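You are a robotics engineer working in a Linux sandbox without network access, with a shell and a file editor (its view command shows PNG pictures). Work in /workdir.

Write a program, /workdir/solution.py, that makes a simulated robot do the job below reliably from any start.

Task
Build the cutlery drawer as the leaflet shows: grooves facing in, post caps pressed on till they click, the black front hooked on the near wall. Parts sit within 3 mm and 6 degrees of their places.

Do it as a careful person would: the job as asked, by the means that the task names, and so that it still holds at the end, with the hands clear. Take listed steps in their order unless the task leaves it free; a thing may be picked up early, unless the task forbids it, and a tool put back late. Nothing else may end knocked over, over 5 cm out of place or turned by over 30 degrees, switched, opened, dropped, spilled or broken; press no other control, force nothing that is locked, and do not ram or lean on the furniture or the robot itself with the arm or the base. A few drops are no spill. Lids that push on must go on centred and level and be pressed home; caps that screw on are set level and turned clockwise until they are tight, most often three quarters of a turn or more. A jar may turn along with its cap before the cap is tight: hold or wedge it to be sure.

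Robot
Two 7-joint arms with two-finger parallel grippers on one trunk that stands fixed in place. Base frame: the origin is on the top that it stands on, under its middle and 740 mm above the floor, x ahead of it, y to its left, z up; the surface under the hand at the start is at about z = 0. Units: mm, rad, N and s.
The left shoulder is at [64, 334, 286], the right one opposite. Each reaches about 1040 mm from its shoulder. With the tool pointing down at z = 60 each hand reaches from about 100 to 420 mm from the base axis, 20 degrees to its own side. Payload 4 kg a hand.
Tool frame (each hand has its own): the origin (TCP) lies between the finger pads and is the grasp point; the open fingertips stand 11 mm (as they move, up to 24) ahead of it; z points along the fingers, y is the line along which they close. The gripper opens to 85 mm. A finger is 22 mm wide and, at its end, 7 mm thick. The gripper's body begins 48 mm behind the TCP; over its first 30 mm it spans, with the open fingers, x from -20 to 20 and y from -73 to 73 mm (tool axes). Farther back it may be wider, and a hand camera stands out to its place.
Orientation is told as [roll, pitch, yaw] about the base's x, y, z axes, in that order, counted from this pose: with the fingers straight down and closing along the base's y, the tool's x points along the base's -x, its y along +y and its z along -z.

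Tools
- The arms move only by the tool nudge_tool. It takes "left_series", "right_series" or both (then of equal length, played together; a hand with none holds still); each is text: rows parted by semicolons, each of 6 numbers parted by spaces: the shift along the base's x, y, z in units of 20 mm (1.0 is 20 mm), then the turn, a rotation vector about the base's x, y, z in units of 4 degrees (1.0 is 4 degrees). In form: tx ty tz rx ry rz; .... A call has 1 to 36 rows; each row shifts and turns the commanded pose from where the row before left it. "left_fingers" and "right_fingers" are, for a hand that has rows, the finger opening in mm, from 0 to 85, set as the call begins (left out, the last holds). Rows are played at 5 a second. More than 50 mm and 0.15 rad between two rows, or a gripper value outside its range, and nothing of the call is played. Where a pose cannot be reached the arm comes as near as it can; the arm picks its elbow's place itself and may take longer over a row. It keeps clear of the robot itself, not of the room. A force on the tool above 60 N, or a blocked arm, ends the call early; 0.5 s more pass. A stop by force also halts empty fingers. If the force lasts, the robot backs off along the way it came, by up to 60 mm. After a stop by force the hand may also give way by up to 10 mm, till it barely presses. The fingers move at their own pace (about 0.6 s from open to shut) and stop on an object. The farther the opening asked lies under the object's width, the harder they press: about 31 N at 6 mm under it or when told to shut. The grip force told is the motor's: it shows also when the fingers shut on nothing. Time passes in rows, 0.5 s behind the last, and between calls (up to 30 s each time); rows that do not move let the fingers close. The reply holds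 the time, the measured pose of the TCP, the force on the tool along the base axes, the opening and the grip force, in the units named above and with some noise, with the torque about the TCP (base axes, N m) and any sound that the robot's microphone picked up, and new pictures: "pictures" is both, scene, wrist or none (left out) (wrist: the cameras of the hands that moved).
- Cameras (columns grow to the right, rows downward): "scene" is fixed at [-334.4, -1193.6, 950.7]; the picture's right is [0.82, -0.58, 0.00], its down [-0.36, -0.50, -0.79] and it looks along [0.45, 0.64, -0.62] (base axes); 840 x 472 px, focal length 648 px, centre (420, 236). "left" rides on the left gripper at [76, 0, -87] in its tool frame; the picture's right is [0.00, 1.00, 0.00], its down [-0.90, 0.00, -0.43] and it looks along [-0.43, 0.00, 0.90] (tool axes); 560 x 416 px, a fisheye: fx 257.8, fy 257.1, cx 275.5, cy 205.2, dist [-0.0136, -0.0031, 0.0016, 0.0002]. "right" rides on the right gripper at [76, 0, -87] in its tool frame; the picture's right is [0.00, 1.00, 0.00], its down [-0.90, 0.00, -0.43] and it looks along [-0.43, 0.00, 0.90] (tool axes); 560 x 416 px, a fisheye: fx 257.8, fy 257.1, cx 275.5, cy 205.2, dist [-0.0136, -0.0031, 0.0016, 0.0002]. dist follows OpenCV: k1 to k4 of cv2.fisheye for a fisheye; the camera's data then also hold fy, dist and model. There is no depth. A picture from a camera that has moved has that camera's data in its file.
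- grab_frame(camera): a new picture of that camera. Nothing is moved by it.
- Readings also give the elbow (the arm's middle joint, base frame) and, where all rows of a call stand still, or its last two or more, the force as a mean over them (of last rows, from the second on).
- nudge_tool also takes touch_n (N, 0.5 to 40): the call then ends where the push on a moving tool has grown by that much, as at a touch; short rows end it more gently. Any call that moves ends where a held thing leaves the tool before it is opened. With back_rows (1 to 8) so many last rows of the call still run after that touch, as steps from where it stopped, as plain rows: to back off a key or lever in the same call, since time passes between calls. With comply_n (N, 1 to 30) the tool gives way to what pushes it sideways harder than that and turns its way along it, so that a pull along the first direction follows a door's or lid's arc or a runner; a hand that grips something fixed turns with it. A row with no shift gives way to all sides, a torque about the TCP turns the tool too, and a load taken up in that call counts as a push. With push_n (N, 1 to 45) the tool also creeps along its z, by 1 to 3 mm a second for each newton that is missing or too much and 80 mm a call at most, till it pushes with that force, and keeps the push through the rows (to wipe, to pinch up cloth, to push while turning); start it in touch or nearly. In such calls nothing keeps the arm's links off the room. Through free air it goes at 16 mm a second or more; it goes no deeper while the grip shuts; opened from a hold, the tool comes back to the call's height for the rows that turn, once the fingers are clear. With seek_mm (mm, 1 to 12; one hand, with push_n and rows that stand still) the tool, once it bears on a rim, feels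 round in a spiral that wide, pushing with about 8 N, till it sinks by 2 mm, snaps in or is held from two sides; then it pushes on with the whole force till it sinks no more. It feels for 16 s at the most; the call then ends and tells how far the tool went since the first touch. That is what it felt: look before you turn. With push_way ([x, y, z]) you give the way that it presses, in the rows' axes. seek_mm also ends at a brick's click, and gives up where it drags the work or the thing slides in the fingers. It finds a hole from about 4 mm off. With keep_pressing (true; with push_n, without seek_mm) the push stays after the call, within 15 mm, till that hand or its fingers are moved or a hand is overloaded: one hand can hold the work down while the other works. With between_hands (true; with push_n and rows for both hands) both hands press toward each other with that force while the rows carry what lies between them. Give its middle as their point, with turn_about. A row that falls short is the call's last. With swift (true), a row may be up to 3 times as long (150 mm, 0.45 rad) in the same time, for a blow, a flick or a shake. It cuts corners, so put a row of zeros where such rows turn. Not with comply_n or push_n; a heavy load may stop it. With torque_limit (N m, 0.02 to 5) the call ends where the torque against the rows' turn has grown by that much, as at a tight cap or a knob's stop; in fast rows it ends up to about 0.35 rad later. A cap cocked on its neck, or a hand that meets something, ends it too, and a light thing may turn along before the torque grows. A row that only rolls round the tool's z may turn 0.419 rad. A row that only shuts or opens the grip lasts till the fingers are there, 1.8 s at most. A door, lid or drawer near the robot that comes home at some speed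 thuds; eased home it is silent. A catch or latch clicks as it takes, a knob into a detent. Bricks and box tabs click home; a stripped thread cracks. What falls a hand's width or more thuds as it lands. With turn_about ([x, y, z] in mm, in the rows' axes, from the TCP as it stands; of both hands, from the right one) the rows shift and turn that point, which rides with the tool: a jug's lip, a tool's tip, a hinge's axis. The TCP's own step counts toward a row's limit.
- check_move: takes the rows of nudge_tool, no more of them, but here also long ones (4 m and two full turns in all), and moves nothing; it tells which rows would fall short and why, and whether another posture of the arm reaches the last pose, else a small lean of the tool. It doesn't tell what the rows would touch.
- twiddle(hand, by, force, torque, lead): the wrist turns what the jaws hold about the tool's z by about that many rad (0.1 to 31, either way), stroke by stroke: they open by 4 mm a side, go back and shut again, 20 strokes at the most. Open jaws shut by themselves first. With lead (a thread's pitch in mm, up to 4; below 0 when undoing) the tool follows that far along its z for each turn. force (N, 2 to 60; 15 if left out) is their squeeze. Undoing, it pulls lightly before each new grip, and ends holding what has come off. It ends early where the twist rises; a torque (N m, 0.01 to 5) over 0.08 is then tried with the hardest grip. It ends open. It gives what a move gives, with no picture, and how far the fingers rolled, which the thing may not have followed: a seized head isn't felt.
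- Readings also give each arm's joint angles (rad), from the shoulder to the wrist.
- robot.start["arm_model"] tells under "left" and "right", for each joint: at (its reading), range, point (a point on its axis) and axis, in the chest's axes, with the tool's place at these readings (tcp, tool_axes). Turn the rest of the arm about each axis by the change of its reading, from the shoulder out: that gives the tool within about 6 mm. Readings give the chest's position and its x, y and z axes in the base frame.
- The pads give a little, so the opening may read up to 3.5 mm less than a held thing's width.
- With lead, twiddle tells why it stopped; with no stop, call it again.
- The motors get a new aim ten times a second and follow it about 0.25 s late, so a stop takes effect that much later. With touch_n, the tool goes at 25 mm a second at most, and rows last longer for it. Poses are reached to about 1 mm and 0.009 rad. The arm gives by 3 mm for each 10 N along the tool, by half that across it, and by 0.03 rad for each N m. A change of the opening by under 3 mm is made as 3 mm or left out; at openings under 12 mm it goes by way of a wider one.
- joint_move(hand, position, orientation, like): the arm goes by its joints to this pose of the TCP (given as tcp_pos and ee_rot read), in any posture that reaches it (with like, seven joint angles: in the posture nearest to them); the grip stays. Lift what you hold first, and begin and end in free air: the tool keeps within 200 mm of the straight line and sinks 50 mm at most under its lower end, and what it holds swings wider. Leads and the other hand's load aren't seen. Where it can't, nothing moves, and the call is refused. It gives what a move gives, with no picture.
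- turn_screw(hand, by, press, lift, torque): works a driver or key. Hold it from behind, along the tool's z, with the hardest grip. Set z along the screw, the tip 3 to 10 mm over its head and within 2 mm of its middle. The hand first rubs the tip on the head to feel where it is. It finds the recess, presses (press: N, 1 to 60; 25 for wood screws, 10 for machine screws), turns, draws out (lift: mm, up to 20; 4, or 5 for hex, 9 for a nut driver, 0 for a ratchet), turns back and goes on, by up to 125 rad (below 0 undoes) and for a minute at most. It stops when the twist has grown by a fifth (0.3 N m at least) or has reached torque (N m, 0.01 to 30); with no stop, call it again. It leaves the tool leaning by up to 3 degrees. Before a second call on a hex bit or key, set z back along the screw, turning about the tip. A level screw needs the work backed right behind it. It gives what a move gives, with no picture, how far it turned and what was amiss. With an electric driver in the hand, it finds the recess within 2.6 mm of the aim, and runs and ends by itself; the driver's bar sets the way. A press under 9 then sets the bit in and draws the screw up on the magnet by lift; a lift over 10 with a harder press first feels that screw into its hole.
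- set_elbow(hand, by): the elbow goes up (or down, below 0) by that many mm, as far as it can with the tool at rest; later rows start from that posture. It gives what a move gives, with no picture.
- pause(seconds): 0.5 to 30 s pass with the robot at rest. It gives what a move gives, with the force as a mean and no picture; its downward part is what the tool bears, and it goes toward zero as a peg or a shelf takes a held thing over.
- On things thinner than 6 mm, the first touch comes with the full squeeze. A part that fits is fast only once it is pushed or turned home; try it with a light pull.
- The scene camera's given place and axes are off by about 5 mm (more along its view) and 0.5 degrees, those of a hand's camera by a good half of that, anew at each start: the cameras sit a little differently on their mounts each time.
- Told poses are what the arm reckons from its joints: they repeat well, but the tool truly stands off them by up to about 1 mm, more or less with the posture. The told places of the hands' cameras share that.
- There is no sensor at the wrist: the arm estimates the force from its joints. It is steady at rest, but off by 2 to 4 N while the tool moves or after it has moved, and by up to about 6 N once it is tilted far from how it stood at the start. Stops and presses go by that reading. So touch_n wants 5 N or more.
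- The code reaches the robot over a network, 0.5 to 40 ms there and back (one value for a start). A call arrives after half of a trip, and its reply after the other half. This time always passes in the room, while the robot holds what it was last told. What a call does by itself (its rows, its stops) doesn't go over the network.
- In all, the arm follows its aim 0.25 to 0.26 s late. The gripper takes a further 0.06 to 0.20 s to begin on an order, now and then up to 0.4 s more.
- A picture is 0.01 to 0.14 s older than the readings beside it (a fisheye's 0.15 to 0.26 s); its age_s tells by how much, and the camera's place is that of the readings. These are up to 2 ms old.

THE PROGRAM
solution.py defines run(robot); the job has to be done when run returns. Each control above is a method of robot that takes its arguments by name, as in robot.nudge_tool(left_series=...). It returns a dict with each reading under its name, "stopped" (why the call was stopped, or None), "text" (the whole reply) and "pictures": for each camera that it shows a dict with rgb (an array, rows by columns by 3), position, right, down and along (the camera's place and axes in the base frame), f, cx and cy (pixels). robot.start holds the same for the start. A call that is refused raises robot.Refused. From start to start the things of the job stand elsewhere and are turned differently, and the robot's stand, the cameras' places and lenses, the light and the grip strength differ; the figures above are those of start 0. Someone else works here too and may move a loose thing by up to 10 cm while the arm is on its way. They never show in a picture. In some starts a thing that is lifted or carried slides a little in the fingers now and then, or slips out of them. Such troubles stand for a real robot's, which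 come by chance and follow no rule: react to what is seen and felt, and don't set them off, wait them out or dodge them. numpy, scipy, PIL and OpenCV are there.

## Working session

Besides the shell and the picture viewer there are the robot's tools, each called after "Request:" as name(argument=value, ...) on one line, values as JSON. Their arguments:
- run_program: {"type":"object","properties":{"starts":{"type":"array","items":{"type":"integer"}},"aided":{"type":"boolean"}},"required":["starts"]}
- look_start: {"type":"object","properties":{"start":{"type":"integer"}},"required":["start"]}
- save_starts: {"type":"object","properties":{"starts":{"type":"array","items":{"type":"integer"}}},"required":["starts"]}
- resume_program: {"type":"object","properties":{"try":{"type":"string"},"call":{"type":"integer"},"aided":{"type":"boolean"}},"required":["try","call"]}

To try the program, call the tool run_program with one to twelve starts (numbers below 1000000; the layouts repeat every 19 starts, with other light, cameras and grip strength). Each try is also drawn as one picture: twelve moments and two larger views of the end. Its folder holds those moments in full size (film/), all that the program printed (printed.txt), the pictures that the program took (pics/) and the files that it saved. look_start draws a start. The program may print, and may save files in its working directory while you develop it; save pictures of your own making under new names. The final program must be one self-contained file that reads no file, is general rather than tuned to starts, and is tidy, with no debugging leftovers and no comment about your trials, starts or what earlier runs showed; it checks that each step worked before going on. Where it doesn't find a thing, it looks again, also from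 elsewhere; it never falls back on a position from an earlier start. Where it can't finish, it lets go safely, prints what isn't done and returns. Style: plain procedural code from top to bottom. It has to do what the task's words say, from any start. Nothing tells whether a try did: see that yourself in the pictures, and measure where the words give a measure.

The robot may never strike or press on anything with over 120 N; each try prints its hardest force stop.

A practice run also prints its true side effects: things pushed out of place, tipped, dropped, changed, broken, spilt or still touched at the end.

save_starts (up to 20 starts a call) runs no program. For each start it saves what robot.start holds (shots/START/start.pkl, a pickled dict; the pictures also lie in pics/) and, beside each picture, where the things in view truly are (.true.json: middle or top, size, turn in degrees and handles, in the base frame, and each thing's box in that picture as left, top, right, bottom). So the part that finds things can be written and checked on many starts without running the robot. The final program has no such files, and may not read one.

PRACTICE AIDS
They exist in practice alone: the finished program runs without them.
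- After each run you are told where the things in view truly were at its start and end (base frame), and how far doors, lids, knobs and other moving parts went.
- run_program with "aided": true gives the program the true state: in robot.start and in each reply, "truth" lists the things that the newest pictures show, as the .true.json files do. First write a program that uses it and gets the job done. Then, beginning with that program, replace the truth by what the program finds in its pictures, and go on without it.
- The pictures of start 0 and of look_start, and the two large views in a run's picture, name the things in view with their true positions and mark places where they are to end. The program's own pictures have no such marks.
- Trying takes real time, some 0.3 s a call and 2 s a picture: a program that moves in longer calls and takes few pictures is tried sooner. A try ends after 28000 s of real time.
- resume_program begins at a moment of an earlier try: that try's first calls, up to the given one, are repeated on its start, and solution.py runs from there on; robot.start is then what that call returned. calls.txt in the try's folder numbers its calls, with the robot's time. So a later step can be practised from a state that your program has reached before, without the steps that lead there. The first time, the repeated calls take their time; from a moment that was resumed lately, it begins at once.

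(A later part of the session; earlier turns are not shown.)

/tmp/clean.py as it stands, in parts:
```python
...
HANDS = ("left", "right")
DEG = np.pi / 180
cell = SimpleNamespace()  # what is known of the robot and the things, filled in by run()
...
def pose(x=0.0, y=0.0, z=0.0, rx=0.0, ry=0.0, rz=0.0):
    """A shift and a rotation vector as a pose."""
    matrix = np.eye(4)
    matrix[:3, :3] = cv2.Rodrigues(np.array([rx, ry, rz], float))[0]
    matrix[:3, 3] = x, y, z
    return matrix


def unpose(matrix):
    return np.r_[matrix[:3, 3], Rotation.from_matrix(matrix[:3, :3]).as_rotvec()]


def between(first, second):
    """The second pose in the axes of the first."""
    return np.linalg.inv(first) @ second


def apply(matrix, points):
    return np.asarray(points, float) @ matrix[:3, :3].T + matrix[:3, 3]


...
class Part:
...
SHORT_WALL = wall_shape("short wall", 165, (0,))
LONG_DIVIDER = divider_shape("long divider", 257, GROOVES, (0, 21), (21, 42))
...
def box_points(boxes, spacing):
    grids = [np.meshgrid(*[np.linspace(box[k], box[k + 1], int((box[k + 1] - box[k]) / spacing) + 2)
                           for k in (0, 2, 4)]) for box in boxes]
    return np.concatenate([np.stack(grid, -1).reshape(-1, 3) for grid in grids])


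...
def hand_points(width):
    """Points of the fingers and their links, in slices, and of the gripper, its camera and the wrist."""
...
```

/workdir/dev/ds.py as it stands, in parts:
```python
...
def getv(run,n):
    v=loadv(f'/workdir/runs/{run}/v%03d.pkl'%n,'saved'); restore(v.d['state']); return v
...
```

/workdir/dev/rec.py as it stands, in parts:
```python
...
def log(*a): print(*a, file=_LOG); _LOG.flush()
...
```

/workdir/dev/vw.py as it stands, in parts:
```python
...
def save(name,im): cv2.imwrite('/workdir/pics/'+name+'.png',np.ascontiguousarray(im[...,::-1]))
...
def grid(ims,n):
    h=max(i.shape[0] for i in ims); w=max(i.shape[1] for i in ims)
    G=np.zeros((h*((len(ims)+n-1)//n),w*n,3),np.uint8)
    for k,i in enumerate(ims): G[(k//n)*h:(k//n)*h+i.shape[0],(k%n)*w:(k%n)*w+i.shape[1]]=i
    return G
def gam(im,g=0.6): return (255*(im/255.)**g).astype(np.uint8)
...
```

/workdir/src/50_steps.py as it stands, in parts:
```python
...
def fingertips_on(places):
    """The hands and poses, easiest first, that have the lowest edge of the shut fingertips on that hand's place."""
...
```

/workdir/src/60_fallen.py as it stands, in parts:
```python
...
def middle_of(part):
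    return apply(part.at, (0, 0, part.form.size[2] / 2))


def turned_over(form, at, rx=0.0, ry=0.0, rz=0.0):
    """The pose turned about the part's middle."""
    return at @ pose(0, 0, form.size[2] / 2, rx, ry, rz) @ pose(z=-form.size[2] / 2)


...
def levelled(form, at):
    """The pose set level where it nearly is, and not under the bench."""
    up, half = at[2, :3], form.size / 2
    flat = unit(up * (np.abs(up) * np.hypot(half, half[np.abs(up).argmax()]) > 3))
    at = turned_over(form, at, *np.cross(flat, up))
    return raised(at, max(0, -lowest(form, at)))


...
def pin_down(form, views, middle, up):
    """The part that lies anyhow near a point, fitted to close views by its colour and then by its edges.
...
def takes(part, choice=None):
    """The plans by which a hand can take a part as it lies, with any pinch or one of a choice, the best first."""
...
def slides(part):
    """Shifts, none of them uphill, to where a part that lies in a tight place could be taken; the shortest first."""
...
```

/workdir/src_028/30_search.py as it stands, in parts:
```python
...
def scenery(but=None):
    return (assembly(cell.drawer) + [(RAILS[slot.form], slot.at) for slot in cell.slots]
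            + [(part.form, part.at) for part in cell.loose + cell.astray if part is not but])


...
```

```bash
cd /workdir/dev; cat > x18.py <<'EOF'
from ds import *
ims=[]
for run,n in (('031_start123',44),('031_start123',45),('031_start131',43),('031_start131',44),('031_start126',71),('031_start126',72)):
    v=getv(run,n); ims.append(gam(v.u8,0.7))
save('o.png',grid(ims,2)) if False else cv2.imwrite('o.png',np.vstack([np.hstack(ims[k:k+2]) for k in (0,2,4)])[...,::-1])
EOF
OMP_NUM_THREADS=1 python x18.py; grep -n -E 'rescue|TROUBLE|touch_n' ../runs/031_start123/log.txt | sed -E 's/ E .*(\{)/ \1/' | cut -c1-220 | tail -32 | head -18
```

```text
372:  441.5 r 12 to [323.7 -39.9  50.6] err [ 0.3 -9.1  9.5] [-0.4 -0.2  0.2] F [-1.0, 1.2, 2.6] M [-0.54, 0.1, -0.13] w 27.5 {'touch_n': 7} ['stopped in row 11 (right hand): the force on the tool changed by as much as w
374:# TROUBLE the fingers met something on their way to the fallen short wall
424:# rescue short wall right 10.0 [-0.   -0.   69.3   0.    3.14  0.  ] [310.35 -31.83   3.98   0.     0.    -0.  ]
428:  488.3 r 12 to [323.6 -40.   50.5] err [  0.7 -10.8  10.3] [0.  0.1 0. ] F [-0.9, 1.7, -0.9] M [-0.34, -0.1, -0.12] w 28.8 {'touch_n': 7} ['stopped in row 10 (right hand): the force on the tool changed by as much as
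430:# TROUBLE the fingers met something on their way to the fallen short wall
480:# rescue short wall right 10.0 [28.    0.   69.3   3.14  0.    0.  ] [310.35 -31.83   3.98   0.     0.    -0.  ]
483:  531.9 r 12 to [351.7 -39.7  50.6] err [ 1.4 -9.   9.3] [-0.5 -0.   0.2] F [-1.3, 2.1, 2.7] M [-0.58, -0.11, -0.23] w 27.5 {'touch_n': 7} ['stopped in row 11 (right hand): the force on the tool changed by as much as
485:# TROUBLE the fingers met something on their way to the fallen short wall
531:# rescue short wall right 10.0 [28.   -0.   69.3   0.    3.14  0.  ] [310.35 -31.83   3.98   0.     0.     3.14]
536:  573.9 r 12 to [351.6 -39.7  50.6] err [ 0.1 -7.3  9.4] [-0.6 -0.  -0.2] F [-0.4, -0.1, 0.9] M [-0.43, -0.19, -0.2] w 27.5 {'touch_n': 7} ['stopped in row 11 (right hand): the force on the tool changed by as much as
538:# TROUBLE the fingers met something on their way to the fallen short wall
587:# rescue short wall right 10.0 [13.03  0.   78.64  3.11  0.   -0.41] [310.35 -31.83   3.98   0.     0.    -0.  ]
591:  617.5 r 12 to [336.7 -47.   56.5] err [ 2.  -4.8  6.4] [-0.7 -0.1  0. ] F [-1.3, 1.2, 2.9] M [-0.59, -0.1, -0.23] w 27.5 {'touch_n': 7} ['stopped in row 12 (right hand): the force on the tool changed by as much as 
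593:# TROUBLE the fingers met something on their way to the fallen short wall
639:# rescue short wall right 10.0 [13.03 -0.   78.64 -0.   -2.88 -0.  ] [310.35 -31.83   3.98   0.     0.     3.14]
644:  658.1 r 12 to [336.7 -47.   56.5] err [ 2.4 -4.8  6.5] [-0.3 -0.3 -0. ] F [-0.5, 1.9, 2.0] M [-0.37, -0.16, 0.0] w 28.5 {'touch_n': 7} ['stopped in row 12 (right hand): the force on the tool changed by as much as w
646:# TROUBLE the fingers met something on their way to the fallen short wall
694:# rescue short wall right 10.0 [-15.87   0.    75.26   3.11   0.    -0.41] [310.35 -31.83   3.98   0.     0.    -0.  ]
```

View /workdir/dev/o.png

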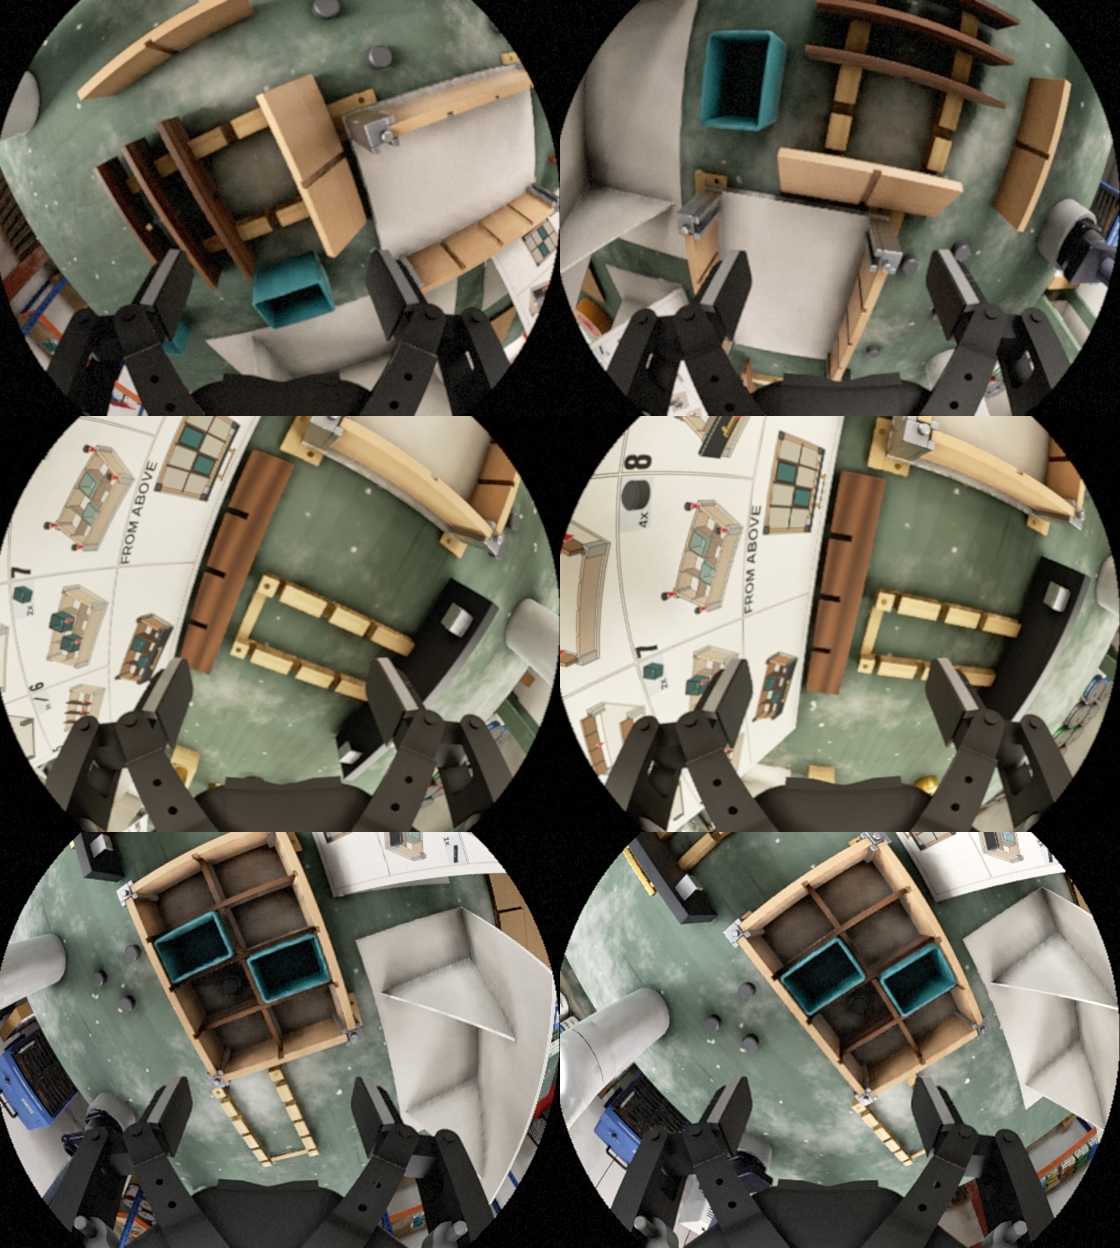

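```bash
cd /workdir; sed -n 1,135p src/40_arms.py; grep -n "def scenery" -A22 src/30_search.py; grep -n -i "rack" src/10_shapes.py src/30_search.py
```

```text
# ---------------------------------------------------------------- what the arms can reach

UPPER_ARM, FOREARM, WRIST = 421.0, 314.0, 309.0
CAMERA = np.array([76.0, 0.0, -87.0])  # in the tool's frame
HIGH = 330.0  # a height of the TCP that clears all that stands on the bench
TOLD_AXES = np.diag([-1, 1, -1])  # the tool's axes where its orientation is told as zero
SHORT = "it fell short"


def posture(hand, tool):
    """Elbow, wrist, the wrist's bend and the last joint's angle, with the elbow up."""
    shoulder, along = cell.shoulder[hand], tool[:3, 2]
    wrist = tool[:3, 3] - WRIST * along
    span = np.linalg.norm(wrist - shoulder)
    out = (wrist - shoulder) / span
    cosine = np.clip((UPPER_ARM ** 2 + span ** 2 - FOREARM ** 2) / (2 * UPPER_ARM * span), -1, 1)
    elbow = shoulder + UPPER_ARM * (out * cosine + unit((0, 0, 1) - out * out[2]) * np.sqrt(1 - cosine ** 2))
    forearm = unit(wrist - elbow) @ tool[:3, :3]
    return elbow, wrist, np.arccos(forearm[2]), np.arctan2(forearm[1], forearm[0])


def box_points(boxes, spacing):
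    grids = [np.meshgrid(*[np.linspace(box[k], box[k + 1], int((box[k + 1] - box[k]) / spacing) + 2)
                           for k in (0, 2, 4)]) for box in boxes]
    return np.concatenate([np.stack(grid, -1).reshape(-1, 3) for grid in grids])


@cache
def hand_points(width):
    """Points of the fingers and their links, in slices, and of the gripper, its camera and the wrist."""
    lead, half, elbows = finger_lead(width), width / 2, 62 + width / 10
    slices = [(11, half + 7, lead), (11, half + 8, lead - 12), (12, half + 11, lead - 24), (14, half + 15, lead - 36),
              (20, half + 33, lead - 46), (20, elbows, -58 - width / 3), (20, elbows, -95)]
    finger = np.unique(box_points([(-x, x, half, y, z, z) for x, y, z in slices], 8), axis=0)
    body = box_points([(-20, 20, -25, 25, -60, -48), (-36, 36, -36, 36, -300, -70), (55, 98, -22, 22, -125, -76),
                       (40, 82, -45, 45, -200, -155)], 24)
    return np.concatenate([finger, finger * (1, -1, 1), body])


def strain(hand, tool, points):
    """0 for an easy pose, more towards the arm's limits, and infinite where the arm cannot
    take it or would bring the points (in the tool's frame) near the robot or the leaflets."""
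    elbow, wrist, bend, twist = posture(hand, tool)
    span = np.linalg.norm(wrist - cell.shoulder[hand])
    beyond = -np.sign(cell.shoulder[hand][1]) * tool[1, 3]  # how far it is on the other arm's side
    if not (252 < span < 727 and 0.2 < bend < 1.9 and beyond < 470):
        return np.inf
    if wrist[0] < cell.shoulder[hand][0] + 20 and abs(wrist[1] - cell.shoulder[hand][1]) < 150:
        return np.inf  # behind the shoulder, where the arm winds up
    points = apply(tool, points)
    from_mast = np.linalg.norm(np.linspace(elbow, wrist, 6)[:, :2], axis=1).min()
    for other, shoulder in cell.shoulder.items():
        room = np.where(points[:, 2] < 120, 54, 66 if other == hand else 80)
        if (np.linalg.norm(points[:, :2] - shoulder[:2], axis=1) < room).any():
            return np.inf
    if (np.linalg.norm(points[:, :2], axis=1) < 55).any() or from_mast < 100:
        return np.inf  # the mast between the arms
    if cell.drawer is not None:
        local = apply(np.linalg.inv(cell.drawer), points)
        room = np.interp(local[:, 1], *cell.leaflets) + np.minimum(0.45 * local[:, 2], 60)
        if ((local[:, 2] < 285) & (local[:, 0] > room)).any():
            return np.inf  # the leaflets that stand behind the drawer
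    from_other = np.linalg.norm((wrist - cell.shoulder[HANDS[hand == "left"]])[:2])
    costs = ((285 - span) / 30, (span - 600) / 100, (0.3 - bend) * 8, (abs(twist) - 2.3) * 3,
             (160 - from_mast) / 25, (170 - from_other) / 20, (beyond - 300) / 100)
    return np.maximum(costs, 0).sum()


def apart(tree, points, gap):
    return tree is None or np.isinf(tree.query(points, distance_upper_bound=gap)[0]).all()


def easy(hand, tool, points):
    """The strain of a pose to stop at: the last joint must be off its stop there."""
    return strain(hand, tool, points) if abs(posture(hand, tool)[3]) < 2.8 else np.inf


def yaw_and_lean(tool):
    """Splits the tool's orientation into a turn about the vertical and a lean from it."""
    yaw = 2 * np.arctan2(*Rotation.from_matrix(tool[:3, :3] @ DOWN[:3, :3]).as_quat()[2:])
    return yaw, unpose(pose(rz=-yaw) @ tool @ DOWN)[3:]


def leg(start, end, turns):
    """Poses on the straight way to the end, one for each row, with so many extra full turns."""
    (yaw, lean), (end_yaw, end_lean) = yaw_and_lean(start), yaw_and_lean(end)
    turn = wrap(end_yaw - yaw) + 2 * np.pi * turns
    shift = end[:3, 3] - start[:3, 3]
    rows = int(max(np.linalg.norm(shift) / 42, np.hypot(turn, np.linalg.norm(end_lean - lean)) / 0.13)) + 1
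    return [pose(*(start[:3, 3] + t * shift), rz=yaw + t * turn) @ pose(0, 0, 0, *(lean + t * (end_lean - lean))) @ DOWN
            for t in np.arange(1, rows + 1) / rows]


def occupied(hand, fingers=None):
    """Points of the hand, opened as it is or wider, and of its load."""
    points = hand_points(max(opening(hand), fingers or 0))[::3]
    if cell.load and cell.load.hand == hand:
        points = np.concatenate([points, apply(cell.load.held, box_points(cell.load.form.boxes, 30))])
    return points


def route(hand, stops, points, beside):
    """A way through the stops that keeps clear, also of the points beside, with the last joint in range, or None."""
    way = [cell.aim[hand]]
    joint = cell.reading[hand + "_joint angles"][6] * cell.twist_sign[hand]
    for stop in stops:
        if stop is not stops[-1] and min(np.abs(stop - other).max() for other in (way[-1], stops[-1])) < 1e-6:
            continue
        for turns in (0, 1, -1):
            poses = leg(way[-1], stop, turns)
            twists = np.unwrap([posture(hand, p)[3] for p in [way[-1]] + poses])
            twists += 2 * np.pi * np.round((joint - twists[0]) / (2 * np.pi))
            if np.abs(twists[1:]).max() < max(2.95, abs(twists[0]) + 0.02):
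                break
        else:
            return None
        if stop is not stops[0] and not all(np.isfinite(strain(hand, p, points)) and apart(beside, apply(p, points), 25)
                                            for p in poses[:-1]):
            return None
        way, joint = way + poses, twists[-1]
    return way[1:]


# ---------------------------------------------------------------- moving

def measured(hand):
    tool = pose(*cell.reading[hand + "_tcp_pos"])
    tool[:3, :3] = Rotation.from_euler("xyz", cell.reading[hand + "_ee_rot"]).as_matrix() @ TOLD_AXES
    return tool


def opening(hand):
    return cell.reading[hand + "_width"]
84:def scenery(but=None):
85-    return (assembly(cell.drawer) + [(RAILS[slot.form], slot.at) for slot in cell.slots]
86-            + [(part.form, part.at) for part in cell.loose + cell.astray if part is not but])
87-
88-
89-def footing(part):
90-    """The height at which a part stands: in a rack's slot or on the bench."""
91-    in_slot = any((np.abs(between(slot.at, part.at)[:2, 3]) < (90, 8)).all() for slot in cell.slots)
92-    return RACK if part.form in RAILS and (in_slot or not cell.slots) else 0.0
93-
94-
95-def overlaps(part, form, at):
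96-    """Whether the part, seen from above, covers some of another thing."""
97-    length, width = part.form.size[:2] / 2
98-    points = apply(between(at, part.at), box_points([(-length, length, -width, width, 0, 0)], 4))
99-    return (np.abs(points[:, :2]) < form.size[:2] / 2 - 3 * (form is CAP)).all(1).any()
100-
101-
102-def free_seats(form):
103-    taken = [seat[:3, 3] for other, seat in cell.built if other is form]
104-    return [seat for seat in SEATS[form] if not any(np.allclose(seat[:3, 3], place) for place in taken)]
105-
106-
src/10_shapes.py:159:    """The stretch of a rack's two rails in which a part of this form stands."""
src/10_shapes.py:161:    return shape("rails", "pale", (2 * gauge + 20, 2 * reach, RAIL - RACK),
src/10_shapes.py:162:                 [(x - 10, x + 10, -reach, reach, -RACK, RAIL - RACK) for x in (-gauge, gauge)], 20.0)
src/10_shapes.py:204:RACK, RAIL, FLOOR, RIM = 4.0, 14.0, 12.0, 72.0  # heights of the racks' slots and rails, the drawer's floor and posts
src/30_search.py:90:    """The height at which a part stands: in a rack's slot or on the bench."""
src/30_search.py:92:    return RACK if part.form in RAILS and (in_slot or not cell.slots) else 0.0
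```

```bash
cd /workdir/dev; cat > x19.py <<'EOF'
from ds import *
import re,ds
NS=ds.__dict__; NS['trace']=lambda *a: None
v=getv('031_start123',45); cell.reading={}
L=open('/workdir/runs/031_start123/log.txt').read().split('\n')
part=Part(SHORT_WALL,None)
at=pose(323.3,-9,25,rx=0)@pose(rx=51*DEG)@pose(z=-30)
print(np.round(at,2))
for p in cell.loose: print(p.form.name,np.round(p.at[:3,3]))
for k,l in enumerate(L):
    if 'fingers met' in l:
        s=L[k-2]; r=[x for x in L[:k] if x.startswith('# rescue')][-1]
        to,err=[np.array(x.split(),float) for x in re.findall(r'\[([-\d. ]+)\]',s)[:2]]
        g=np.array(re.findall(r'\[([-\d. ]+)\]',r)[0].split(),float)
        best=None
        for a in (at,turned_over(SHORT_WALL,at,rz=np.pi)):
            T=a@pose(*g)
            if best is None or np.linalg.norm(T[:3,3]-to)<np.linalg.norm(best[:3,3]-to): best=T
        T=best.copy(); T[:3,3]=to+err
        P=apply(T,hand_points(28)); out=[]
        for f,a in scenery()+[(SHORT_WALL,at)]:
            Q=apply(a,box_points(f.bulk,3)); d,i=cKDTree(Q).query(P); j=d.argmin()
            if d[j]<22: out.append('%s %.0f %s'%(f.name,d[j],np.round(hand_points(28)[j]).astype(int)))
        print(np.round(to),np.round(err@T[:3,:3],1),np.round(T[:3,2],2),np.round(T[:3,0],1),out)
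EOF
OMP_NUM_THREADS=1 python x19.py; cat > x20.py <<'EOF'
from ds import *
import ds
NS=ds.__dict__; NS['trace']=lambda *a: None
v=getv('031_start131',44); cell.reading={}
V=[getv('031_start131',n) for n in range(41,45)]
part=pin_down(LONG_DIVIDER,V,np.array([506,465,3.]),np.array([0,0,1.])); part=Part(LONG_DIVIDER,levelled(LONG_DIVIDER,part.at),1.2); cell.astray=[part]
print(np.round(between(cell.drawer,part.at),2)); print([ (int(y),int(x)) for y,x in zip(*cell.leaflets)][::8])
print(len(list(takes(part))))
S=list(slides(part)); print([np.round(s[:2,3]).tolist() for s in S][:20])
middle=middle_of(part); top=pose(*middle[:2],6); pts=hand_points(0)
try: print([(h,np.round(unpose(t),1)) for h,t in fingertips_on(dict.fromkeys(HANDS,top))])
except Trouble as e: print(e)
pickle.dump(part.at,open('p131.pkl','wb'))
EOF
OMP_NUM_THREADS=1 python x20.py; grep -n "def leaflet_edge" -A28 ../src/30_search.py; grep -n "def fingertips_on" -A14 ../src/50_steps.py
```

```text
[[  1.     0.     0.   323.3 ]
 [  0.     0.63  -0.78  14.31]
 [  0.     0.78   0.63   6.12]
 [  0.     0.     0.     1.  ]]
post cap [184.  54.   0.]
cross divider [ 311. -162.    4.]
post cap [163. 167.  -0.]
post cap [238. 279.   0.]
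bin [ 460. -311.   -0.]
cross divider [ 310. -206.    4.]
long divider [451. 496.   4.]
bin [449. -90.  -0.]
cross divider [ 310. -118.    4.]
front [265. 496.   4.]
post cap [246.  84.   0.]
short wall [158. -90.   0.]
[324. -40.  51.] [  0.3  -1.6 -13.1] [ 0.    0.78 -0.63] [1. 0. 0.] ['rails 21 [11 21 24]', 'cross divider 18 [-13  65 -67]', 'cross divider 19 [-20  47 -22]', 'short wall 7 [-4 14 24]']
[324. -40.  50.] [ -0.7   1.2 -14.9] [ 0.    0.78 -0.63] [-1.  0. -0.] ['rails 22 [-11 -21  24]', 'cross divider 17 [ -7 -65 -67]', 'cross divider 17 [ 20 -47 -22]', 'short wall 8 [  4 -14  24]']
[352. -40.  51.] [  1.4  -1.5 -12.8] [ 0.    0.78 -0.63] [1. 0. 0.] ['rails 15 [11 21 24]', 'rails 16 [ 4 21 24]', 'cross divider 18 [-13  65 -67]', 'cross divider 19 [-20  47 -22]', 'short wall 7 [-4 14 24]']
[352. -40.  51.] [ -0.1   2.7 -11.6] [ 0.    0.78 -0.63] [-1.  0. -0.] ['rails 15 [ -4 -21  24]', 'rails 17 [-11 -21  24]', 'cross divider 20 [  0 -65 -67]', 'cross divider 18 [-20 -58 -67]', 'short wall 6 [ 11 -14  24]']
[337. -47.  56.] [-0.1 -1.9 -8. ] [-0.26  0.75 -0.61] [ 1.   0.2 -0.2] ['rails 18 [11 21 24]', 'rails 19 [11 21 24]', 'cross divider 16 [-20  65 -67]', 'cross divider 13 [-20  47 -22]', 'short wall 7 [11 14 24]']
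[337. -47.  56.] [-0.3  2.  -8.2] [-0.26  0.75 -0.61] [-1.  -0.2  0.2] ['rails 18 [-11 -21  24]', 'rails 19 [-11 -21  24]', 'cross divider 16 [ 20 -65 -67]', 'cross divider 13 [ 20 -47 -22]', 'short wall 7 [-11 -14  24]']
[308. -45.  55.] [ -0.1  -0.5 -14.4] [-0.26  0.75 -0.61] [ 1.   0.2 -0.2] ['cross divider 15 [-13  65 -67]', 'bin 21 [ 98  22 -76]', 'cross divider 9 [-20  47 -22]', 'short wall 9 [11 14 24]']
[308. -45.  54.] [ -0.3   1.6 -12. ] [-0.26  0.75 -0.61] [-1.  -0.2  0.2] ['cross divider 15 [ 20 -65 -67]', 'cross divider 12 [ 20 -47 -22]', 'short wall 7 [-11 -14  24]']
[369. -40.  51.] [  0.3  -2.3 -12.1] [ 0.    0.78 -0.63] [1. 0. 0.] ['rails 15 [-4 21 24]', 'rails 16 [-4 21 24]', 'cross divider 19 [-20  65 -67]', 'cross divider 19 [ 20  58 -67]', 'short wall 6 [11 14 24]']
[369. -40.  50.] [  0.1   3.  -12.3] [ 0.    0.78 -0.63] [-1.  0. -0.] ['rails 15 [  4 -21  24]', 'rails 17 [  4 -21  24]', 'cross divider 20 [-13 -65 -67]', 'cross divider 19 [-13 -58 -67]', 'short wall 6 [  4 -14  24]']
[364. -44.  54.] [  0.9  -1.7 -10. ] [-0.26  0.75 -0.61] [ 1.   0.2 -0.2] ['rails 15 [11 21 24]', 'rails 16 [11 21 24]', 'cross divider 16 [-20  65 -67]', 'bin 14 [ 36  36 -70]', 'cross divider 14 [-20  47 -22]', 'short wall 7 [ 4 14 24]']
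[[  0.02   0.     1.    94.78]
 [ -1.     0.     0.02 294.54]
 [  0.    -1.     0.     2.98]
 [  0.     0.     0.     1.  ]]
[(-658, 125), (-626, 125), (-594, 125), (-562, 125), (-530, 205), (-498, 137), (-466, 137), (-434, 137), (-402, 137), (-370, 137), (-338, 137), (-306, 137), (-274, 137), (-242, 137), (-210, 137), (-178, 137), (-146, 137), (-114, 137), (-82, 137), (-50, 137), (-18, 137), (14, 141), (46, 141), (78, 149), (110, 145), (142, 145), (174, 145), (206, 145), (238, 145), (270, 145), (302, 145), (334, 141), (366, 141), (398, 141), (430, 141), (462, 141), (494, 141), (526, 141), (558, 141), (590, 141), (622, 141), (654, 141)]
0
[]
[('left', array([506.2, 465.2,  30.1,   2.2,   2.2,   0. ])), ('left', array([506.2, 465.2,  30.1,   1.2,   2.9,   0. ])), ('left', array([506.2, 465.2,  30.1,   2.2,  -2.2,  -0. ])), ('left', array([506.2, 465.2,  30.1,   1.2,  -2.9,  -0. ])), ('left', array([506.2, 462.2,  31.9,   2.1,   2.1,  -0.3])), ('left', array([506.2, 468.2,  31.9,  -2.1,  -2.1,  -0.3])), ('left', array([508.3, 463.1,  31.9,   1.1,   2.7,  -0.2])), ('left', array([506.2, 468.2,  31.9,  -2.1,   2.1,   0.3])), ('left', array([506.2, 462.2,  31.9,   2.1,  -2.1,   0.3])), ('left', array([508.3, 463.1,  31.9,   2.8,  -1.2,   0.4])), ('left', array([508.3, 467.3,  31.9,  -1.1,   2.7,   0.2])), ('left', array([508.3, 467.3,  31.9,  -2.8,  -1.2,  -0.4])), ('left', array([503.1, 468.2,  31.7,   1. ,   2.4,  -0.3])), ('left', array([501.9, 465.2,  31.7,   0. ,   2.6,   0. ])), ('left', array([503.1, 462.2,  31.7,  -1. ,   2.4,   0.3])), ('left', array([503.1, 468.2,  31.7,   2.6,  -1.1,   0.8]))]
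71:def leaflet_edge(views):
72-    """For places along the drawer's y, how far behind its middle the white of the leaflets begins."""
73-    points = level_grid(at_height(cell.drawer @ pose(165), 0), (20, 330), 4.0)
74-    white = cv2.blur(plan_of("white", views, points), (9, 1)) > 0.35
75-    first = np.where(white.any(0), white.argmax(0), len(white))
76-    return apply(np.linalg.inv(cell.drawer), points[0])[:, 1], minimum_filter1d(125 + 4 * first, 41)
77-
78-
79-def assembly(drawer):
80-    """The bottom and all that is built on it, as shapes and poses."""
81-    return [(BOTTOM, drawer)] + [(form, drawer @ local) for form, local in cell.built]
82-
83-
84-def scenery(but=None):
85-    return (assembly(cell.drawer) + [(RAILS[slot.form], slot.at) for slot in cell.slots]
86-            + [(part.form, part.at) for part in cell.loose + cell.astray if part is not but])
87-
88-
89-def footing(part):
90-    """The height at which a part stands: in a rack's slot or on the bench."""
91-    in_slot = any((np.abs(between(slot.at, part.at)[:2, 3]) < (90, 8)).all() for slot in cell.slots)
92-    return RACK if part.form in RAILS and (in_slot or not cell.slots) else 0.0
93-
94-
95-def overlaps(part, form, at):
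96-    """Whether the part, seen from above, covers some of another thing."""
97-    length, width = part.form.size[:2] / 2
98-    points = apply(between(at, part.at), box_points([(-length, length, -width, width, 0, 0)], 4))
99-    return (np.abs(points[:, :2]) < form.size[:2] / 2 - 3 * (form is CAP)).all(1).any()
568:def fingertips_on(places):
569-    """The hands and poses, easiest first, that have the lowest edge of the shut fingertips on that hand's place."""
570-    touches = []
571-    for hand, turn, tilt in itertools.product(HANDS, np.arange(8) * np.pi / 4, np.array([0, 16, -16, 32, -32]) * DEG):
572-        tips = places[hand] @ pose(rz=turn) @ pose(ry=tilt) @ pose(-10 * np.sign(tilt))
573-        tool = tips @ DOWN @ pose(z=-finger_lead(0))
574-        touches.append(SimpleNamespace(cost=easy(hand, tool, hand_points(0)) + 6 * abs(tilt), hand=hand, tool=tool))
575-    if not cheapest_first(touches):
576-        raise Trouble("no hand can feel there")
577-    return [(touch.hand, touch.tool) for touch in cheapest_first(touches)]
578-
579-
580-def cap_is_home(seat):
581-    """Feels with shut fingertips for a cap left on this peg and presses it. Returns whether it is there and home."""
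582-    hand, tool = fingertips_on({hand: cell.drawer_for[hand] @ seat @ pose(z=CAP.size[2]) for hand in HANDS})[0]
```

```bash
cd /workdir; f() { grep -n -B$3 -A$4 -m1 "$2" runs/031_start$1/log.txt | sed -E 's/ M \[[^]]*\]//' | cut -c1-230; }; f 127 'fingers met' 6 3; echo; f 129 'fingers met' 4 3; echo; f 130 'TROUBLE.*fell short' 7 8; grep -n "def reach_in" -A22 src/50_steps.py; grep -n "def bumps" -A14 src/50_steps.py
```

```text
191-# elbow [-72.  36.  10.]
192-  241.7 l 9 to [417.8 369.8 262.7] err [ 0.3 -0.7  0.4] [-0.   0.   0.2] F [0.8, 0.0, -1.2] w 42.3 E 1 J 0.3 0.0 0.2 2.0 0.2 0.9 -0.8  
193-  244.8 l 9 to [420.4   8.9 188.8] err [0.6 0.6 0.2] [ 0.2  0.2 -0.1] F [-0.5, -1.1, -1.0] w 42.3 E 15 J 1.0 0.4 -0.1 1.9 0.8 0.8 -1.8  
194-  247.2 l 9 to [ 422.4 -271.8   56.7] err [0.3 0.5 0.6] [0.2 0.2 0.1] F [1.0, -0.5, 0.8] w 42.3 E 5 J 1.3 1.0 0.1 1.4 1.2 0.6 -2.0  
195-  250.2 l 12 to [ 452.8 -280.9   24.8] err [-2.4  0.5  8.1] [-0.   1.  -0.3] F [0.2, -0.2, -0.4] w 42.3 E 5 J 1.3 1.1 0.1 1.3 1.2 0.6 -2.0 {'touch_n': 7} ['stopped in row 12 (left hand): the force on the tool changed by as muc
196-  252.3 l 4 to [ 422.6 -271.6   56.8] err [-1.4 -1.1 -0.5] [ 0.1 -0.   0.2] F [1.5, 0.3, -1.3] w 42.3 E 8 J 1.3 1.0 0.1 1.4 1.2 0.6 -2.0  
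197:# TROUBLE the fingers met something on their way to the fallen post cap
198-===== 0 long wall 252.3 cpu 37
199-  254.2 l 7 to [ 421.2 -272.7  130. ] err [-1.2 -1.3 -0.1] [ 0. -0. -0.] F [0.3, -0.7, -1.8] w 42.3 E 5 J 1.3 0.9 0.0 1.4 1.1 0.7 -1.8  
200-  257.3 l 9 to [419.2  47.6 197.5] err [-0.9 -0.5 -0. ] [ 0.2 -0.2 -0. ] F [0.9, -1.5, -1.6] w 42.3 E 10 J 1.0 0.4 -0.0 2.0 0.8 0.8 -1.7  

56-# elbow [-151.  -99.   58.]
57-  118.4 l 8 to [ 168.2 -178.1   56.7] err [-0.4 -1.1 -0.8] [ 0.1  0.1 -0.4] F [1.4, 3.1, 1.1] w 41.7 E 74 J 0.8 1.0 -0.3 1.4 -0.5 1.0 2.2  
58-  119.8 l 12 to [ 137.5 -186.3   24.9] err [27.6  6.5 29. ] [-0.  -0.3 -0.1] F [1.2, 3.0, 1.4] w 41.7 E 76 J 0.8 1.0 -0.3 1.4 -0.5 1.0 2.2 {'touch_n': 7} ['stopped in row 4 (left hand): the force on the tool changed by as much 
59-  120.5 l 1 to [ 167.9 -178.8   56.2] err [-0.2  0.6 -0.3] [0.  0.5 0. ] F [0.4, 2.8, 1.3] w 41.7 E 75 J 0.8 1.0 -0.3 1.4 -0.5 1.0 2.2  
60:# TROUBLE the fingers met something on their way to the fallen post cap
61-===== 0 long wall 120.5 cpu 27
62-  122.4 l 7 to [ 167.7 -178.2  130. ] err [0.6 0.5 0.1] [-0.  -0.1  0.1] F [0.3, 3.6, 0.7] w 41.7 E 74 J 0.7 0.9 -0.4 1.4 -0.5 1.2 2.1  
63-# elbow [-60. -42.  11.]

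1065-# elbow [-149.   46.   41.]
1066-  1235.0 l 8 to [402.1 402.  303.6] err [ 0.  -0.7  0.8] [-0.2 -0.2  0.1] F [0.3, 0.1, 0.0] w 45.2 E 302 J 0.9 0.8 2.0 1.8 2.4 -1.7 -2.8  
1067-# elbow [-161.  226.  120.]
1068-  1238.5 l 8 to [370.6 100.  223.9] err [-1.2 -1.1  0.3] [0.2 0.1 0.1] F [1.8, -0.2, 0.4] w 45.2 E 389 J 1.6 1.1 2.0 1.9 2.1 -1.7 -3.1  
1069-# elbow [ 64. 311. 226.]
1070-  1240.5 l 8 to [ 316.4 -206.2  143.8] err [ 39.7 226.   59.2] [-0.2  1.4 16.8] F [1.8, -0.4, 1.6] w 45.2 E 447 J 1.6 1.4 2.2 1.8 1.9 -2.1 -3.1  
1071-  1243.4 l 5 to [348.7  79.3 203. ] err [-0.5 -0.2 -0.5] [-0.2  0.1 -0. ] F [0.3, -2.3, 0.4] w 45.2 E 431 J 1.6 1.2 2.1 1.9 2.1 -1.8 -2.9 {'touch_n': 8} 
1072:# TROUBLE the left hand did not get there (it fell short)
1073-# elbow [ 74. 322. 277.]
1074-  1247.9 l 9 to [402.1 402.5 269.8] err [-0.1 -0.6  0.2] [-0.1  0.1 -0. ] F [0.3, -0.7, 0.5] w 45.2 E 289 J 0.9 0.7 1.9 1.9 2.4 -1.5 -2.8  
1075-# elbow [-142.  225.  112.]
1076-  1251.3 l 8 to [275.  674.9 330. ] err [-0.1  0.  -0.2] [-0.3 -0.1 -0. ] F [0.4, -1.3, 0.1] w 45.2 E 215 J -0.1 0.6 1.6 1.5 2.5 -1.6 -2.6  
255:def reach_in(plan):
256-    """Moves the open hand the last of the way to a part. Returns whether it got there; if not, it has drawn back."""
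257-    hand, start, tool = plan.hand, cell.aim[plan.hand], plan.part.at @ plan.grip
258-    if not glide(hand, tool, 4, touch_n=7):
259-        return True
260-    there = between(measured(hand), tool)[2, 3] < 4  # the fingertips may touch what the part stands on or beside
261-    glide(hand, backed(measured(hand), 1) if there else start, 10)
262-    return there
263-
264-
265-def pick_up(load):
266-    """Takes a standing part as planned and lifts it."""
267-    hand, tool = load.hand, load.part.at @ load.grip
268-    play(hand, steps(cell.aim[hand], raised(tool, 60), 25), load.wide)
269-    stopped = glide(hand, raised(tool, HANDLING[load.form].depth + 4), 25)
270-    anchor(hand)
271-    if stopped or not reach_in(load):
272-        cell.shunned.append(tool)
273-        write_off(load.part)
274-        raise Trouble("the fingers met something on their way to the %s" % load.form.name)
275-    close_on(load)
276-    carry(load, steps(cell.aim[hand], raised(tool, 20), 7) + steps(raised(tool, 20), raised(tool, 100), 27))
277-
157:def bumps(tool, points, things):
158-    """Whether the points of a hand that comes straight down to this pose meet one of the things."""
159-    points = apply(tool, points)
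160-    points = points[points[:, 2] < 110]
161-    return any(inside(form.bulk - (0, 0, 0, 0, 100, 0), apply(np.linalg.inv(at), points), (2.5, 2.5, 1.5)).any()
162-               for form, at in things if np.linalg.norm(at[:2, 3] - tool[:2, 3]) < 330)
163-
164-
165-def alike(first, second):
166-    change = unpose(between(first, second))
167-    return np.linalg.norm(change[:3]) < 15 and np.linalg.norm(change[3:]) < 0.2
168-
169-
170-def cheapest_first(plans):
171-    return sorted((plan for plan in plans if plan.cost < np.inf), key=lambda plan: plan.cost)
```

```bash
cd /workdir; awk 'NR>900 && NR<1066' runs/031_start130/log.txt | grep -E '^ +[0-9.]+ l |elbow|rescue|=====' | sed -E 's/ err .* w / w /' | cut -c1-150 | tail -62; sed -n 135,305p src/40_arms.py
```

```text
# elbow [-74.  59.  14.]
# rescue cross divider right 6.0 [53.02  0.   50.95  3.11  0.   -0.41] [ 310.04 -118.03    3.98    0.      0.     -0.01]
# elbow [-79.  40.  16.]
# elbow [ 46. -71.  11.]
===== 7 cross divider 1220.3 cpu 97
# elbow [-170.   45.   52.]
  1230.2 l 2 to [275.  674.9 330. ] w 60.1 E 144 J -0.1 0.4 1.4 1.5 2.7 -1.5 -2.9  
  1231.1 l 2 to [274.9 674.6 380. ] w 60.1 E 161 J -0.1 0.5 1.5 1.4 2.7 -1.7 -2.8  
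# elbow [-149.   46.   41.]
    return cell.reading[hand + "_width"]


def force(hand):
    return np.array(cell.reading[hand + "_ft_force"])


def short_of(hand, tool):
    miss = unpose(between(tool, measured(hand)))
    return np.linalg.norm(miss[:3]) > 4 or np.linalg.norm(miss[3:]) > 0.04


def command(control, **arguments):
    """Calls one of the robot's controls and notes its readings."""
    try:
        reply = getattr(cell.robot, control)(**arguments)
    except cell.robot.Refused as refusal:
        raise Trouble("a move was refused (%s)" % refusal) from None
    cell.reading.update({key: value for key, value in reply.items() if key != "pictures"})
    cell.clicks += "snap" in reply["text"] or "click" in reply["text"]
    return reply


def play(hand, poses, fingers=None, **options):
    """Moves the hand's aim through the poses. Returns why it was stopped, or None."""
    if fingers is not None:
        options[hand + "_fingers"] = float(fingers)
    poses = steps(cell.aim[hand], poses[0], 48) + list(poses[1:])
    for first in range(0, len(poses), 36):
        way = [cell.aim[hand]] + poses[first:first + 36]
        rows = [np.r_[(b[:3, 3] - a[:3, 3]) / 20, unpose(b @ np.linalg.inv(a))[3:] / (4 * DEG)]
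                for a, b in zip(way, way[1:])]
        options[hand + "_series"] = "; ".join(" ".join("%.5f" % value for value in row) for row in rows)
        reply = command("nudge_tool", **options)
        stopped = reply["stopped"] or ("out of reach" in reply["text"] and short_of(hand, way[-1]) and SHORT)
        cell.aim[hand] = way[-1]
        if stopped:
            cell.aim[hand] = measured(hand)
            return stopped
    return None


def anchor(hand):
    """In free air: brings the reckoned aim to within the arm's smallest step of where the hand is."""
    tool, limit = measured(hand), np.repeat([0.35, 0.003], 3)
    cell.aim[hand] = tool @ pose(*np.clip(unpose(between(tool, cell.aim[hand])), -limit, limit))


def steps(start, end, length):
    """Poses on a short straight way, so many mm apart."""
    change = unpose(between(start, end))
    count = int(max(np.linalg.norm(change[:3]) / length, np.linalg.norm(change[3:]) / 0.14)) + 1
    return [start @ pose(*(change * k / count)) for k in range(1, count + 1)]


def glide(hand, tool, length=25.0, fingers=None, **options):
    return play(hand, steps(cell.aim[hand], tool, length), fingers, **options)


def park_pose(hand):
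    side = np.sign(cell.shoulder[hand][1])
    return pose(*(cell.shoulder[hand][:2] + (215, 345 * side)), HIGH, rz=1.2 * side) @ DOWN


def bulge(hand, start, end):
    """A stop, if one is needed, that keeps a way from passing close over the shoulder, where the arm winds up."""
    base, poses = cell.shoulder[hand][:2], [start] + leg(start, end, 0)
    radii = [np.linalg.norm(p[:2, 3] - base) for p in poses]
    k = int(np.argmin(radii))
    if radii[k] > min(radii[0], radii[-1], 340) - 25:
        return []
    return [pose(*(min(360, max(radii)) - radii[k]) * unit(poses[k][:2, 3] - base)) @ poses[k]]


def detours(hand, tool, points):
    """Stops on the way to a pose: up, across and down; first straight and low, then round and high."""
    here, base = cell.aim[hand], cell.shoulder[hand][:2]
    level = 108 - min(apply(p, points)[:, 2].min() - p[2, 3] for p in (here, tool))
    outward = unit((here[:2, 3] + tool[:2, 3]) / 2 - base)
    hubs = [] if cell.drawer is None else [cell.drawer[:2, 3]]
    for height in (level, level + 70, max(HIGH, level + 205)):
        start, end = (at_height(p, max(p[2, 3], height)) for p in (here, tool))
        yield [start] + bulge(hand, start, end) + [end, tool]
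        for hub in [None] + hubs + [base + 330 * outward, base + 480 * outward]:
            yield [start] + ([] if hub is None else [pose(*(hub - p[:2, 3])) @ p for p in (start, end)]) + [end, tool]
    chance = np.random.default_rng(0)
    for _ in range(300):
        start, end = (at_height(p, max(p[2, 3], level)) for p in (here, tool))
        hubs = [pose(*(p[:2, 3] + chance.normal(0, 130, 2)), level + chance.uniform(0, 220),
                     rz=heading(p) + chance.normal(0, 0.8)) @ DOWN for p in (here, tool)]
        if all(np.isfinite(strain(hand, hub, points)) for hub in hubs):
            yield [start] + hubs + [end, tool]


def raise_elbow(hand):
    """Brings the elbow back up where it has sunk to one side."""
    sunk = posture(hand, measured(hand))[0] - cell.reading[hand + "_elbow"]
    if np.linalg.norm(sunk) > 60 and sunk[2] > 8:
        trace("elbow", np.round(sunk))
        with suppress(Trouble):
            command("set_elbow", hand=hand, by=300)
        anchor(hand)


def wound_up(hand, limit=2.0):
    """Whether the shoulder, the upper arm or the forearm has rolled over, so that the elbow cannot stay up."""
    return np.abs(cell.reading[hand + "_joint angles"])[[0, 2, 4]].max() > limit


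def go(hand, tool, fingers=None, alone=True):
    """Takes the hand through free air to a pose. If it is to be alone, the other hand is parked first."""
    other = HANDS[hand == "left"]
    if alone and not cell.parked[other]:
        park(other, alone=False)
    beside = None if alone else cKDTree(apply(measured(other), occupied(other)))
    points = occupied(hand, fingers)
    way = next(filter(None, (route(hand, stops, points, beside) for stops in detours(hand, tool, points))), None)
    if way is None:
        raise Trouble("the %s hand finds no clear way" % hand)
    cell.parked[hand] = False
    for stretch in np.array_split(way, len(way) // 11 + 1):
        raise_elbow(hand)
        stopped = play(hand, stretch, fingers)
        if stopped == SHORT:  # a step towards its own side gives the arm room again
            glide(hand, pose(*60 * unit((park_pose(hand) - cell.aim[hand])[:2, 3])) @ cell.aim[hand], 12, touch_n=8)
        if stopped:
            raise Trouble("the %s hand did not get there (%s)" % (hand, stopped))
    anchor(hand)
    if np.linalg.norm((tool - measured(hand))[:3, 3]) > 5:
        raise Trouble("the %s hand did not get there" % hand)


def straighten(hand):
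    """Moves the arm by its joints into its plain posture, high over its parking place."""
    tool = raised(park_pose(hand), 50)
    if glide(hand, at_height(cell.aim[hand], tool[2, 3])):
        raise Trouble("the %s hand does not get up" % hand)
    bearing = np.arctan2(*(tool[:3, 3] - cell.shoulder[hand])[1::-1])
    like = np.array([bearing * cell.swing_sign[hand], 0.25, 0, 1.3, 0, 1.6, 0])
    turn = Rotation.from_matrix(tool[:3, :3] @ TOLD_AXES).as_euler("xyz")
    trace("unwind", cell.reading[hand + "_joint angles"], np.round(measured(hand)[:3, 3]), bool(cell.load))
    command("joint_move", hand=hand, position=tool[:3, 3].tolist(), orientation=turn.tolist(), like=like.tolist())
    trace("unwound", cell.reading[hand + "_joint angles"], np.round(unpose(between(tool, measured(hand))), 2))
    cell.aim[hand] = measured(hand)


def park(hand, alone=True):
    """Takes the hand out to its side. An arm that has wound itself up is put straight."""
    try:
        go(hand, park_pose(hand), alone=alone)
    except Trouble:
        if not wound_up(hand):
            raise
        straighten(hand)
    cell.parked[hand] = True
    if wound_up(hand, 1.3):
        with suppress(Trouble):
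            straighten(hand)


def travel(hand, tool, fingers=None, alone=True):
    """Goes to a pose; by way of the parking place if the arm is wound up, or winds up on the way."""
    if not wound_up(hand):
        try:
            return go(hand, tool, fingers, alone)
        except Trouble:
            if not wound_up(hand):
                raise
    park(hand, alone)
    return go(hand, tool, fingers, alone)
```

```bash
cd /workdir; grep -n -E '^ +[0-9.]+ l |unw|rescue|=====' runs/031_start130/log.txt | awk -F: '$1>780 && $1<1066' | sed -E 's/ err .* w / w /' | cut -c1-140 | tail -48; grep -c unwind runs/0[23]*/log.txt | grep -v ':0'; grep -h -A1 unwind runs/02*/log.txt runs/031*/log.txt | head -30 | cut -c1-140
```

```text
781:  918.4 l 2 to [275.1 675.1 380. ] w 60.1 E 182 J -0.1 0.5 1.6 1.4 2.6 -1.7 -2.7  
782:# unwind [-0.099, 0.536, 1.587, 1.398, 2.602, -1.728, -2.747] [274. 674. 381.] True
877:===== 6 cross divider 1029.7 cpu 85
951:# rescue cross divider right 6.0 [53.02  0.   50.95  3.11  0.   -0.41] [ 310.04 -118.03    3.98    0.      0.     -0.01]
1057:===== 7 cross divider 1220.3 cpu 97
1062:  1230.2 l 2 to [275.  674.9 330. ] w 60.1 E 144 J -0.1 0.4 1.4 1.5 2.7 -1.5 -2.9  
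1063:  1231.1 l 2 to [274.9 674.6 380. ] w 60.1 E 161 J -0.1 0.5 1.5 1.4 2.7 -1.7 -2.8  
1064:# unwind [-0.103, 0.482, 1.501, 1.401, 2.662, -1.689, -2.81] [274. 674. 380.] False
runs/020_start81/log.txt:1
runs/022_start92/log.txt:1
runs/022_start93/log.txt:1
runs/022_start96/log.txt:3
runs/022_start99/log.txt:1
runs/023_start106/log.txt:1
runs/023_start107/log.txt:3
runs/023_start109/log.txt:1
runs/023_start110/log.txt:2
runs/023_start111/log.txt:4
runs/023_start112/log.txt:1
runs/024_start111/log.txt:3
runs/024_start119/log.txt:2
runs/027_start136/log.txt:1
runs/031_start124/log.txt:1
runs/031_start130/log.txt:2
runs/031_start132/log.txt:1
# unwind [1.887, -0.264, 2.595, 1.517, 0.14, 1.401, -0.3] [-0.79  0.25  0.    1.3   0.    1.6  -0.21]
# unwound [-0.81, 0.244, -0.033, 1.501, 0.014, 1.398, -0.223] time_s: 806.0
--
# unwind [1.662, -0.253, 2.601, 1.531, 0.138, 1.396, -0.272] [-1.01  0.25  0.    1.3   0.    1.6  -0.19]
# unwound [-1.138, 0.243, -0.168, 1.508, 0.047, 1.398, -0.23] time_s: 955.9
--
# unwind [1.635, -0.253, 2.574, 1.534, 0.133, 1.396, -0.265] [-1.01  0.25  0.    1.3   0.    1.6  -0.18]
# unwound [-1.15, 0.243, -0.173, 1.51, 0.038, 1.4, -0.22] time_s: 303.9
--
# unwind [1.613, -0.258, 2.545, 1.531, 0.145, 1.398, -0.278] [-1.02  0.25  0.    1.3   0.    1.6  -0.18]
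# unwound [1.613, -0.258, 2.545, 1.531, 0.145, 1.398, -0.278] time_s: 637.8
--
# unwind [1.639, -0.251, 2.573, 1.538, 0.141, 1.391, -0.278] [-1.01  0.25  0.    1.3   0.    1.6  -0.19]
# unwound [1.639, -0.251, 2.573, 1.538, 0.141, 1.391, -0.278] time_s: 656.1
--
# unwind [1.641, -0.25, 2.594, 1.534, 0.122, 1.393, -0.257] [-1.02  0.25  0.    1.3   0.    1.6  -0.18]
# unwound [-1.152, 0.234, -0.162, 1.517, 0.03, 1.389, -0.211] time_s: 683.6
--
# unwind [1.637, -0.26, 2.571, 1.525, 0.138, 1.403, -0.271] [-1.01  0.25  0.    1.3   0.    1.6  -0.18]
# unwound [-1.147, 0.241, -0.178, 1.511, 0.045, 1.396, -0.232] time_s: 660.2
--
# unwind [1.234, -0.475, 1.826, 1.538, 0.454, 1.491, -0.62] [-1.01  0.25  0.    1.3   0.    1.6  -0.19]
# unwound [-1.155, 0.244, -0.185, 1.51, 0.044, 1.398, -0.227] time_s: 56.1
--
# unwind [1.216, -0.468, 1.817, 1.55, 0.456, 1.478, -0.614] [-1.02  0.25  0.    1.3   0.    1.6  -0.18]
# unwound [-1.154, 0.237, -0.175, 1.52, 0.042, 1.384, -0.222] time_s: 54.9
--
# unwind [1.246, -0.445, 1.873, 1.543, 0.426, 1.473, -0.59] [-1.01  0.25  0.    1.3   0.    1.6  -0.19]
# unwound [-1.154, 0.246, -0.183, 1.508, 0.047, 1.396, -0.23] time_s: 977.9
--
```

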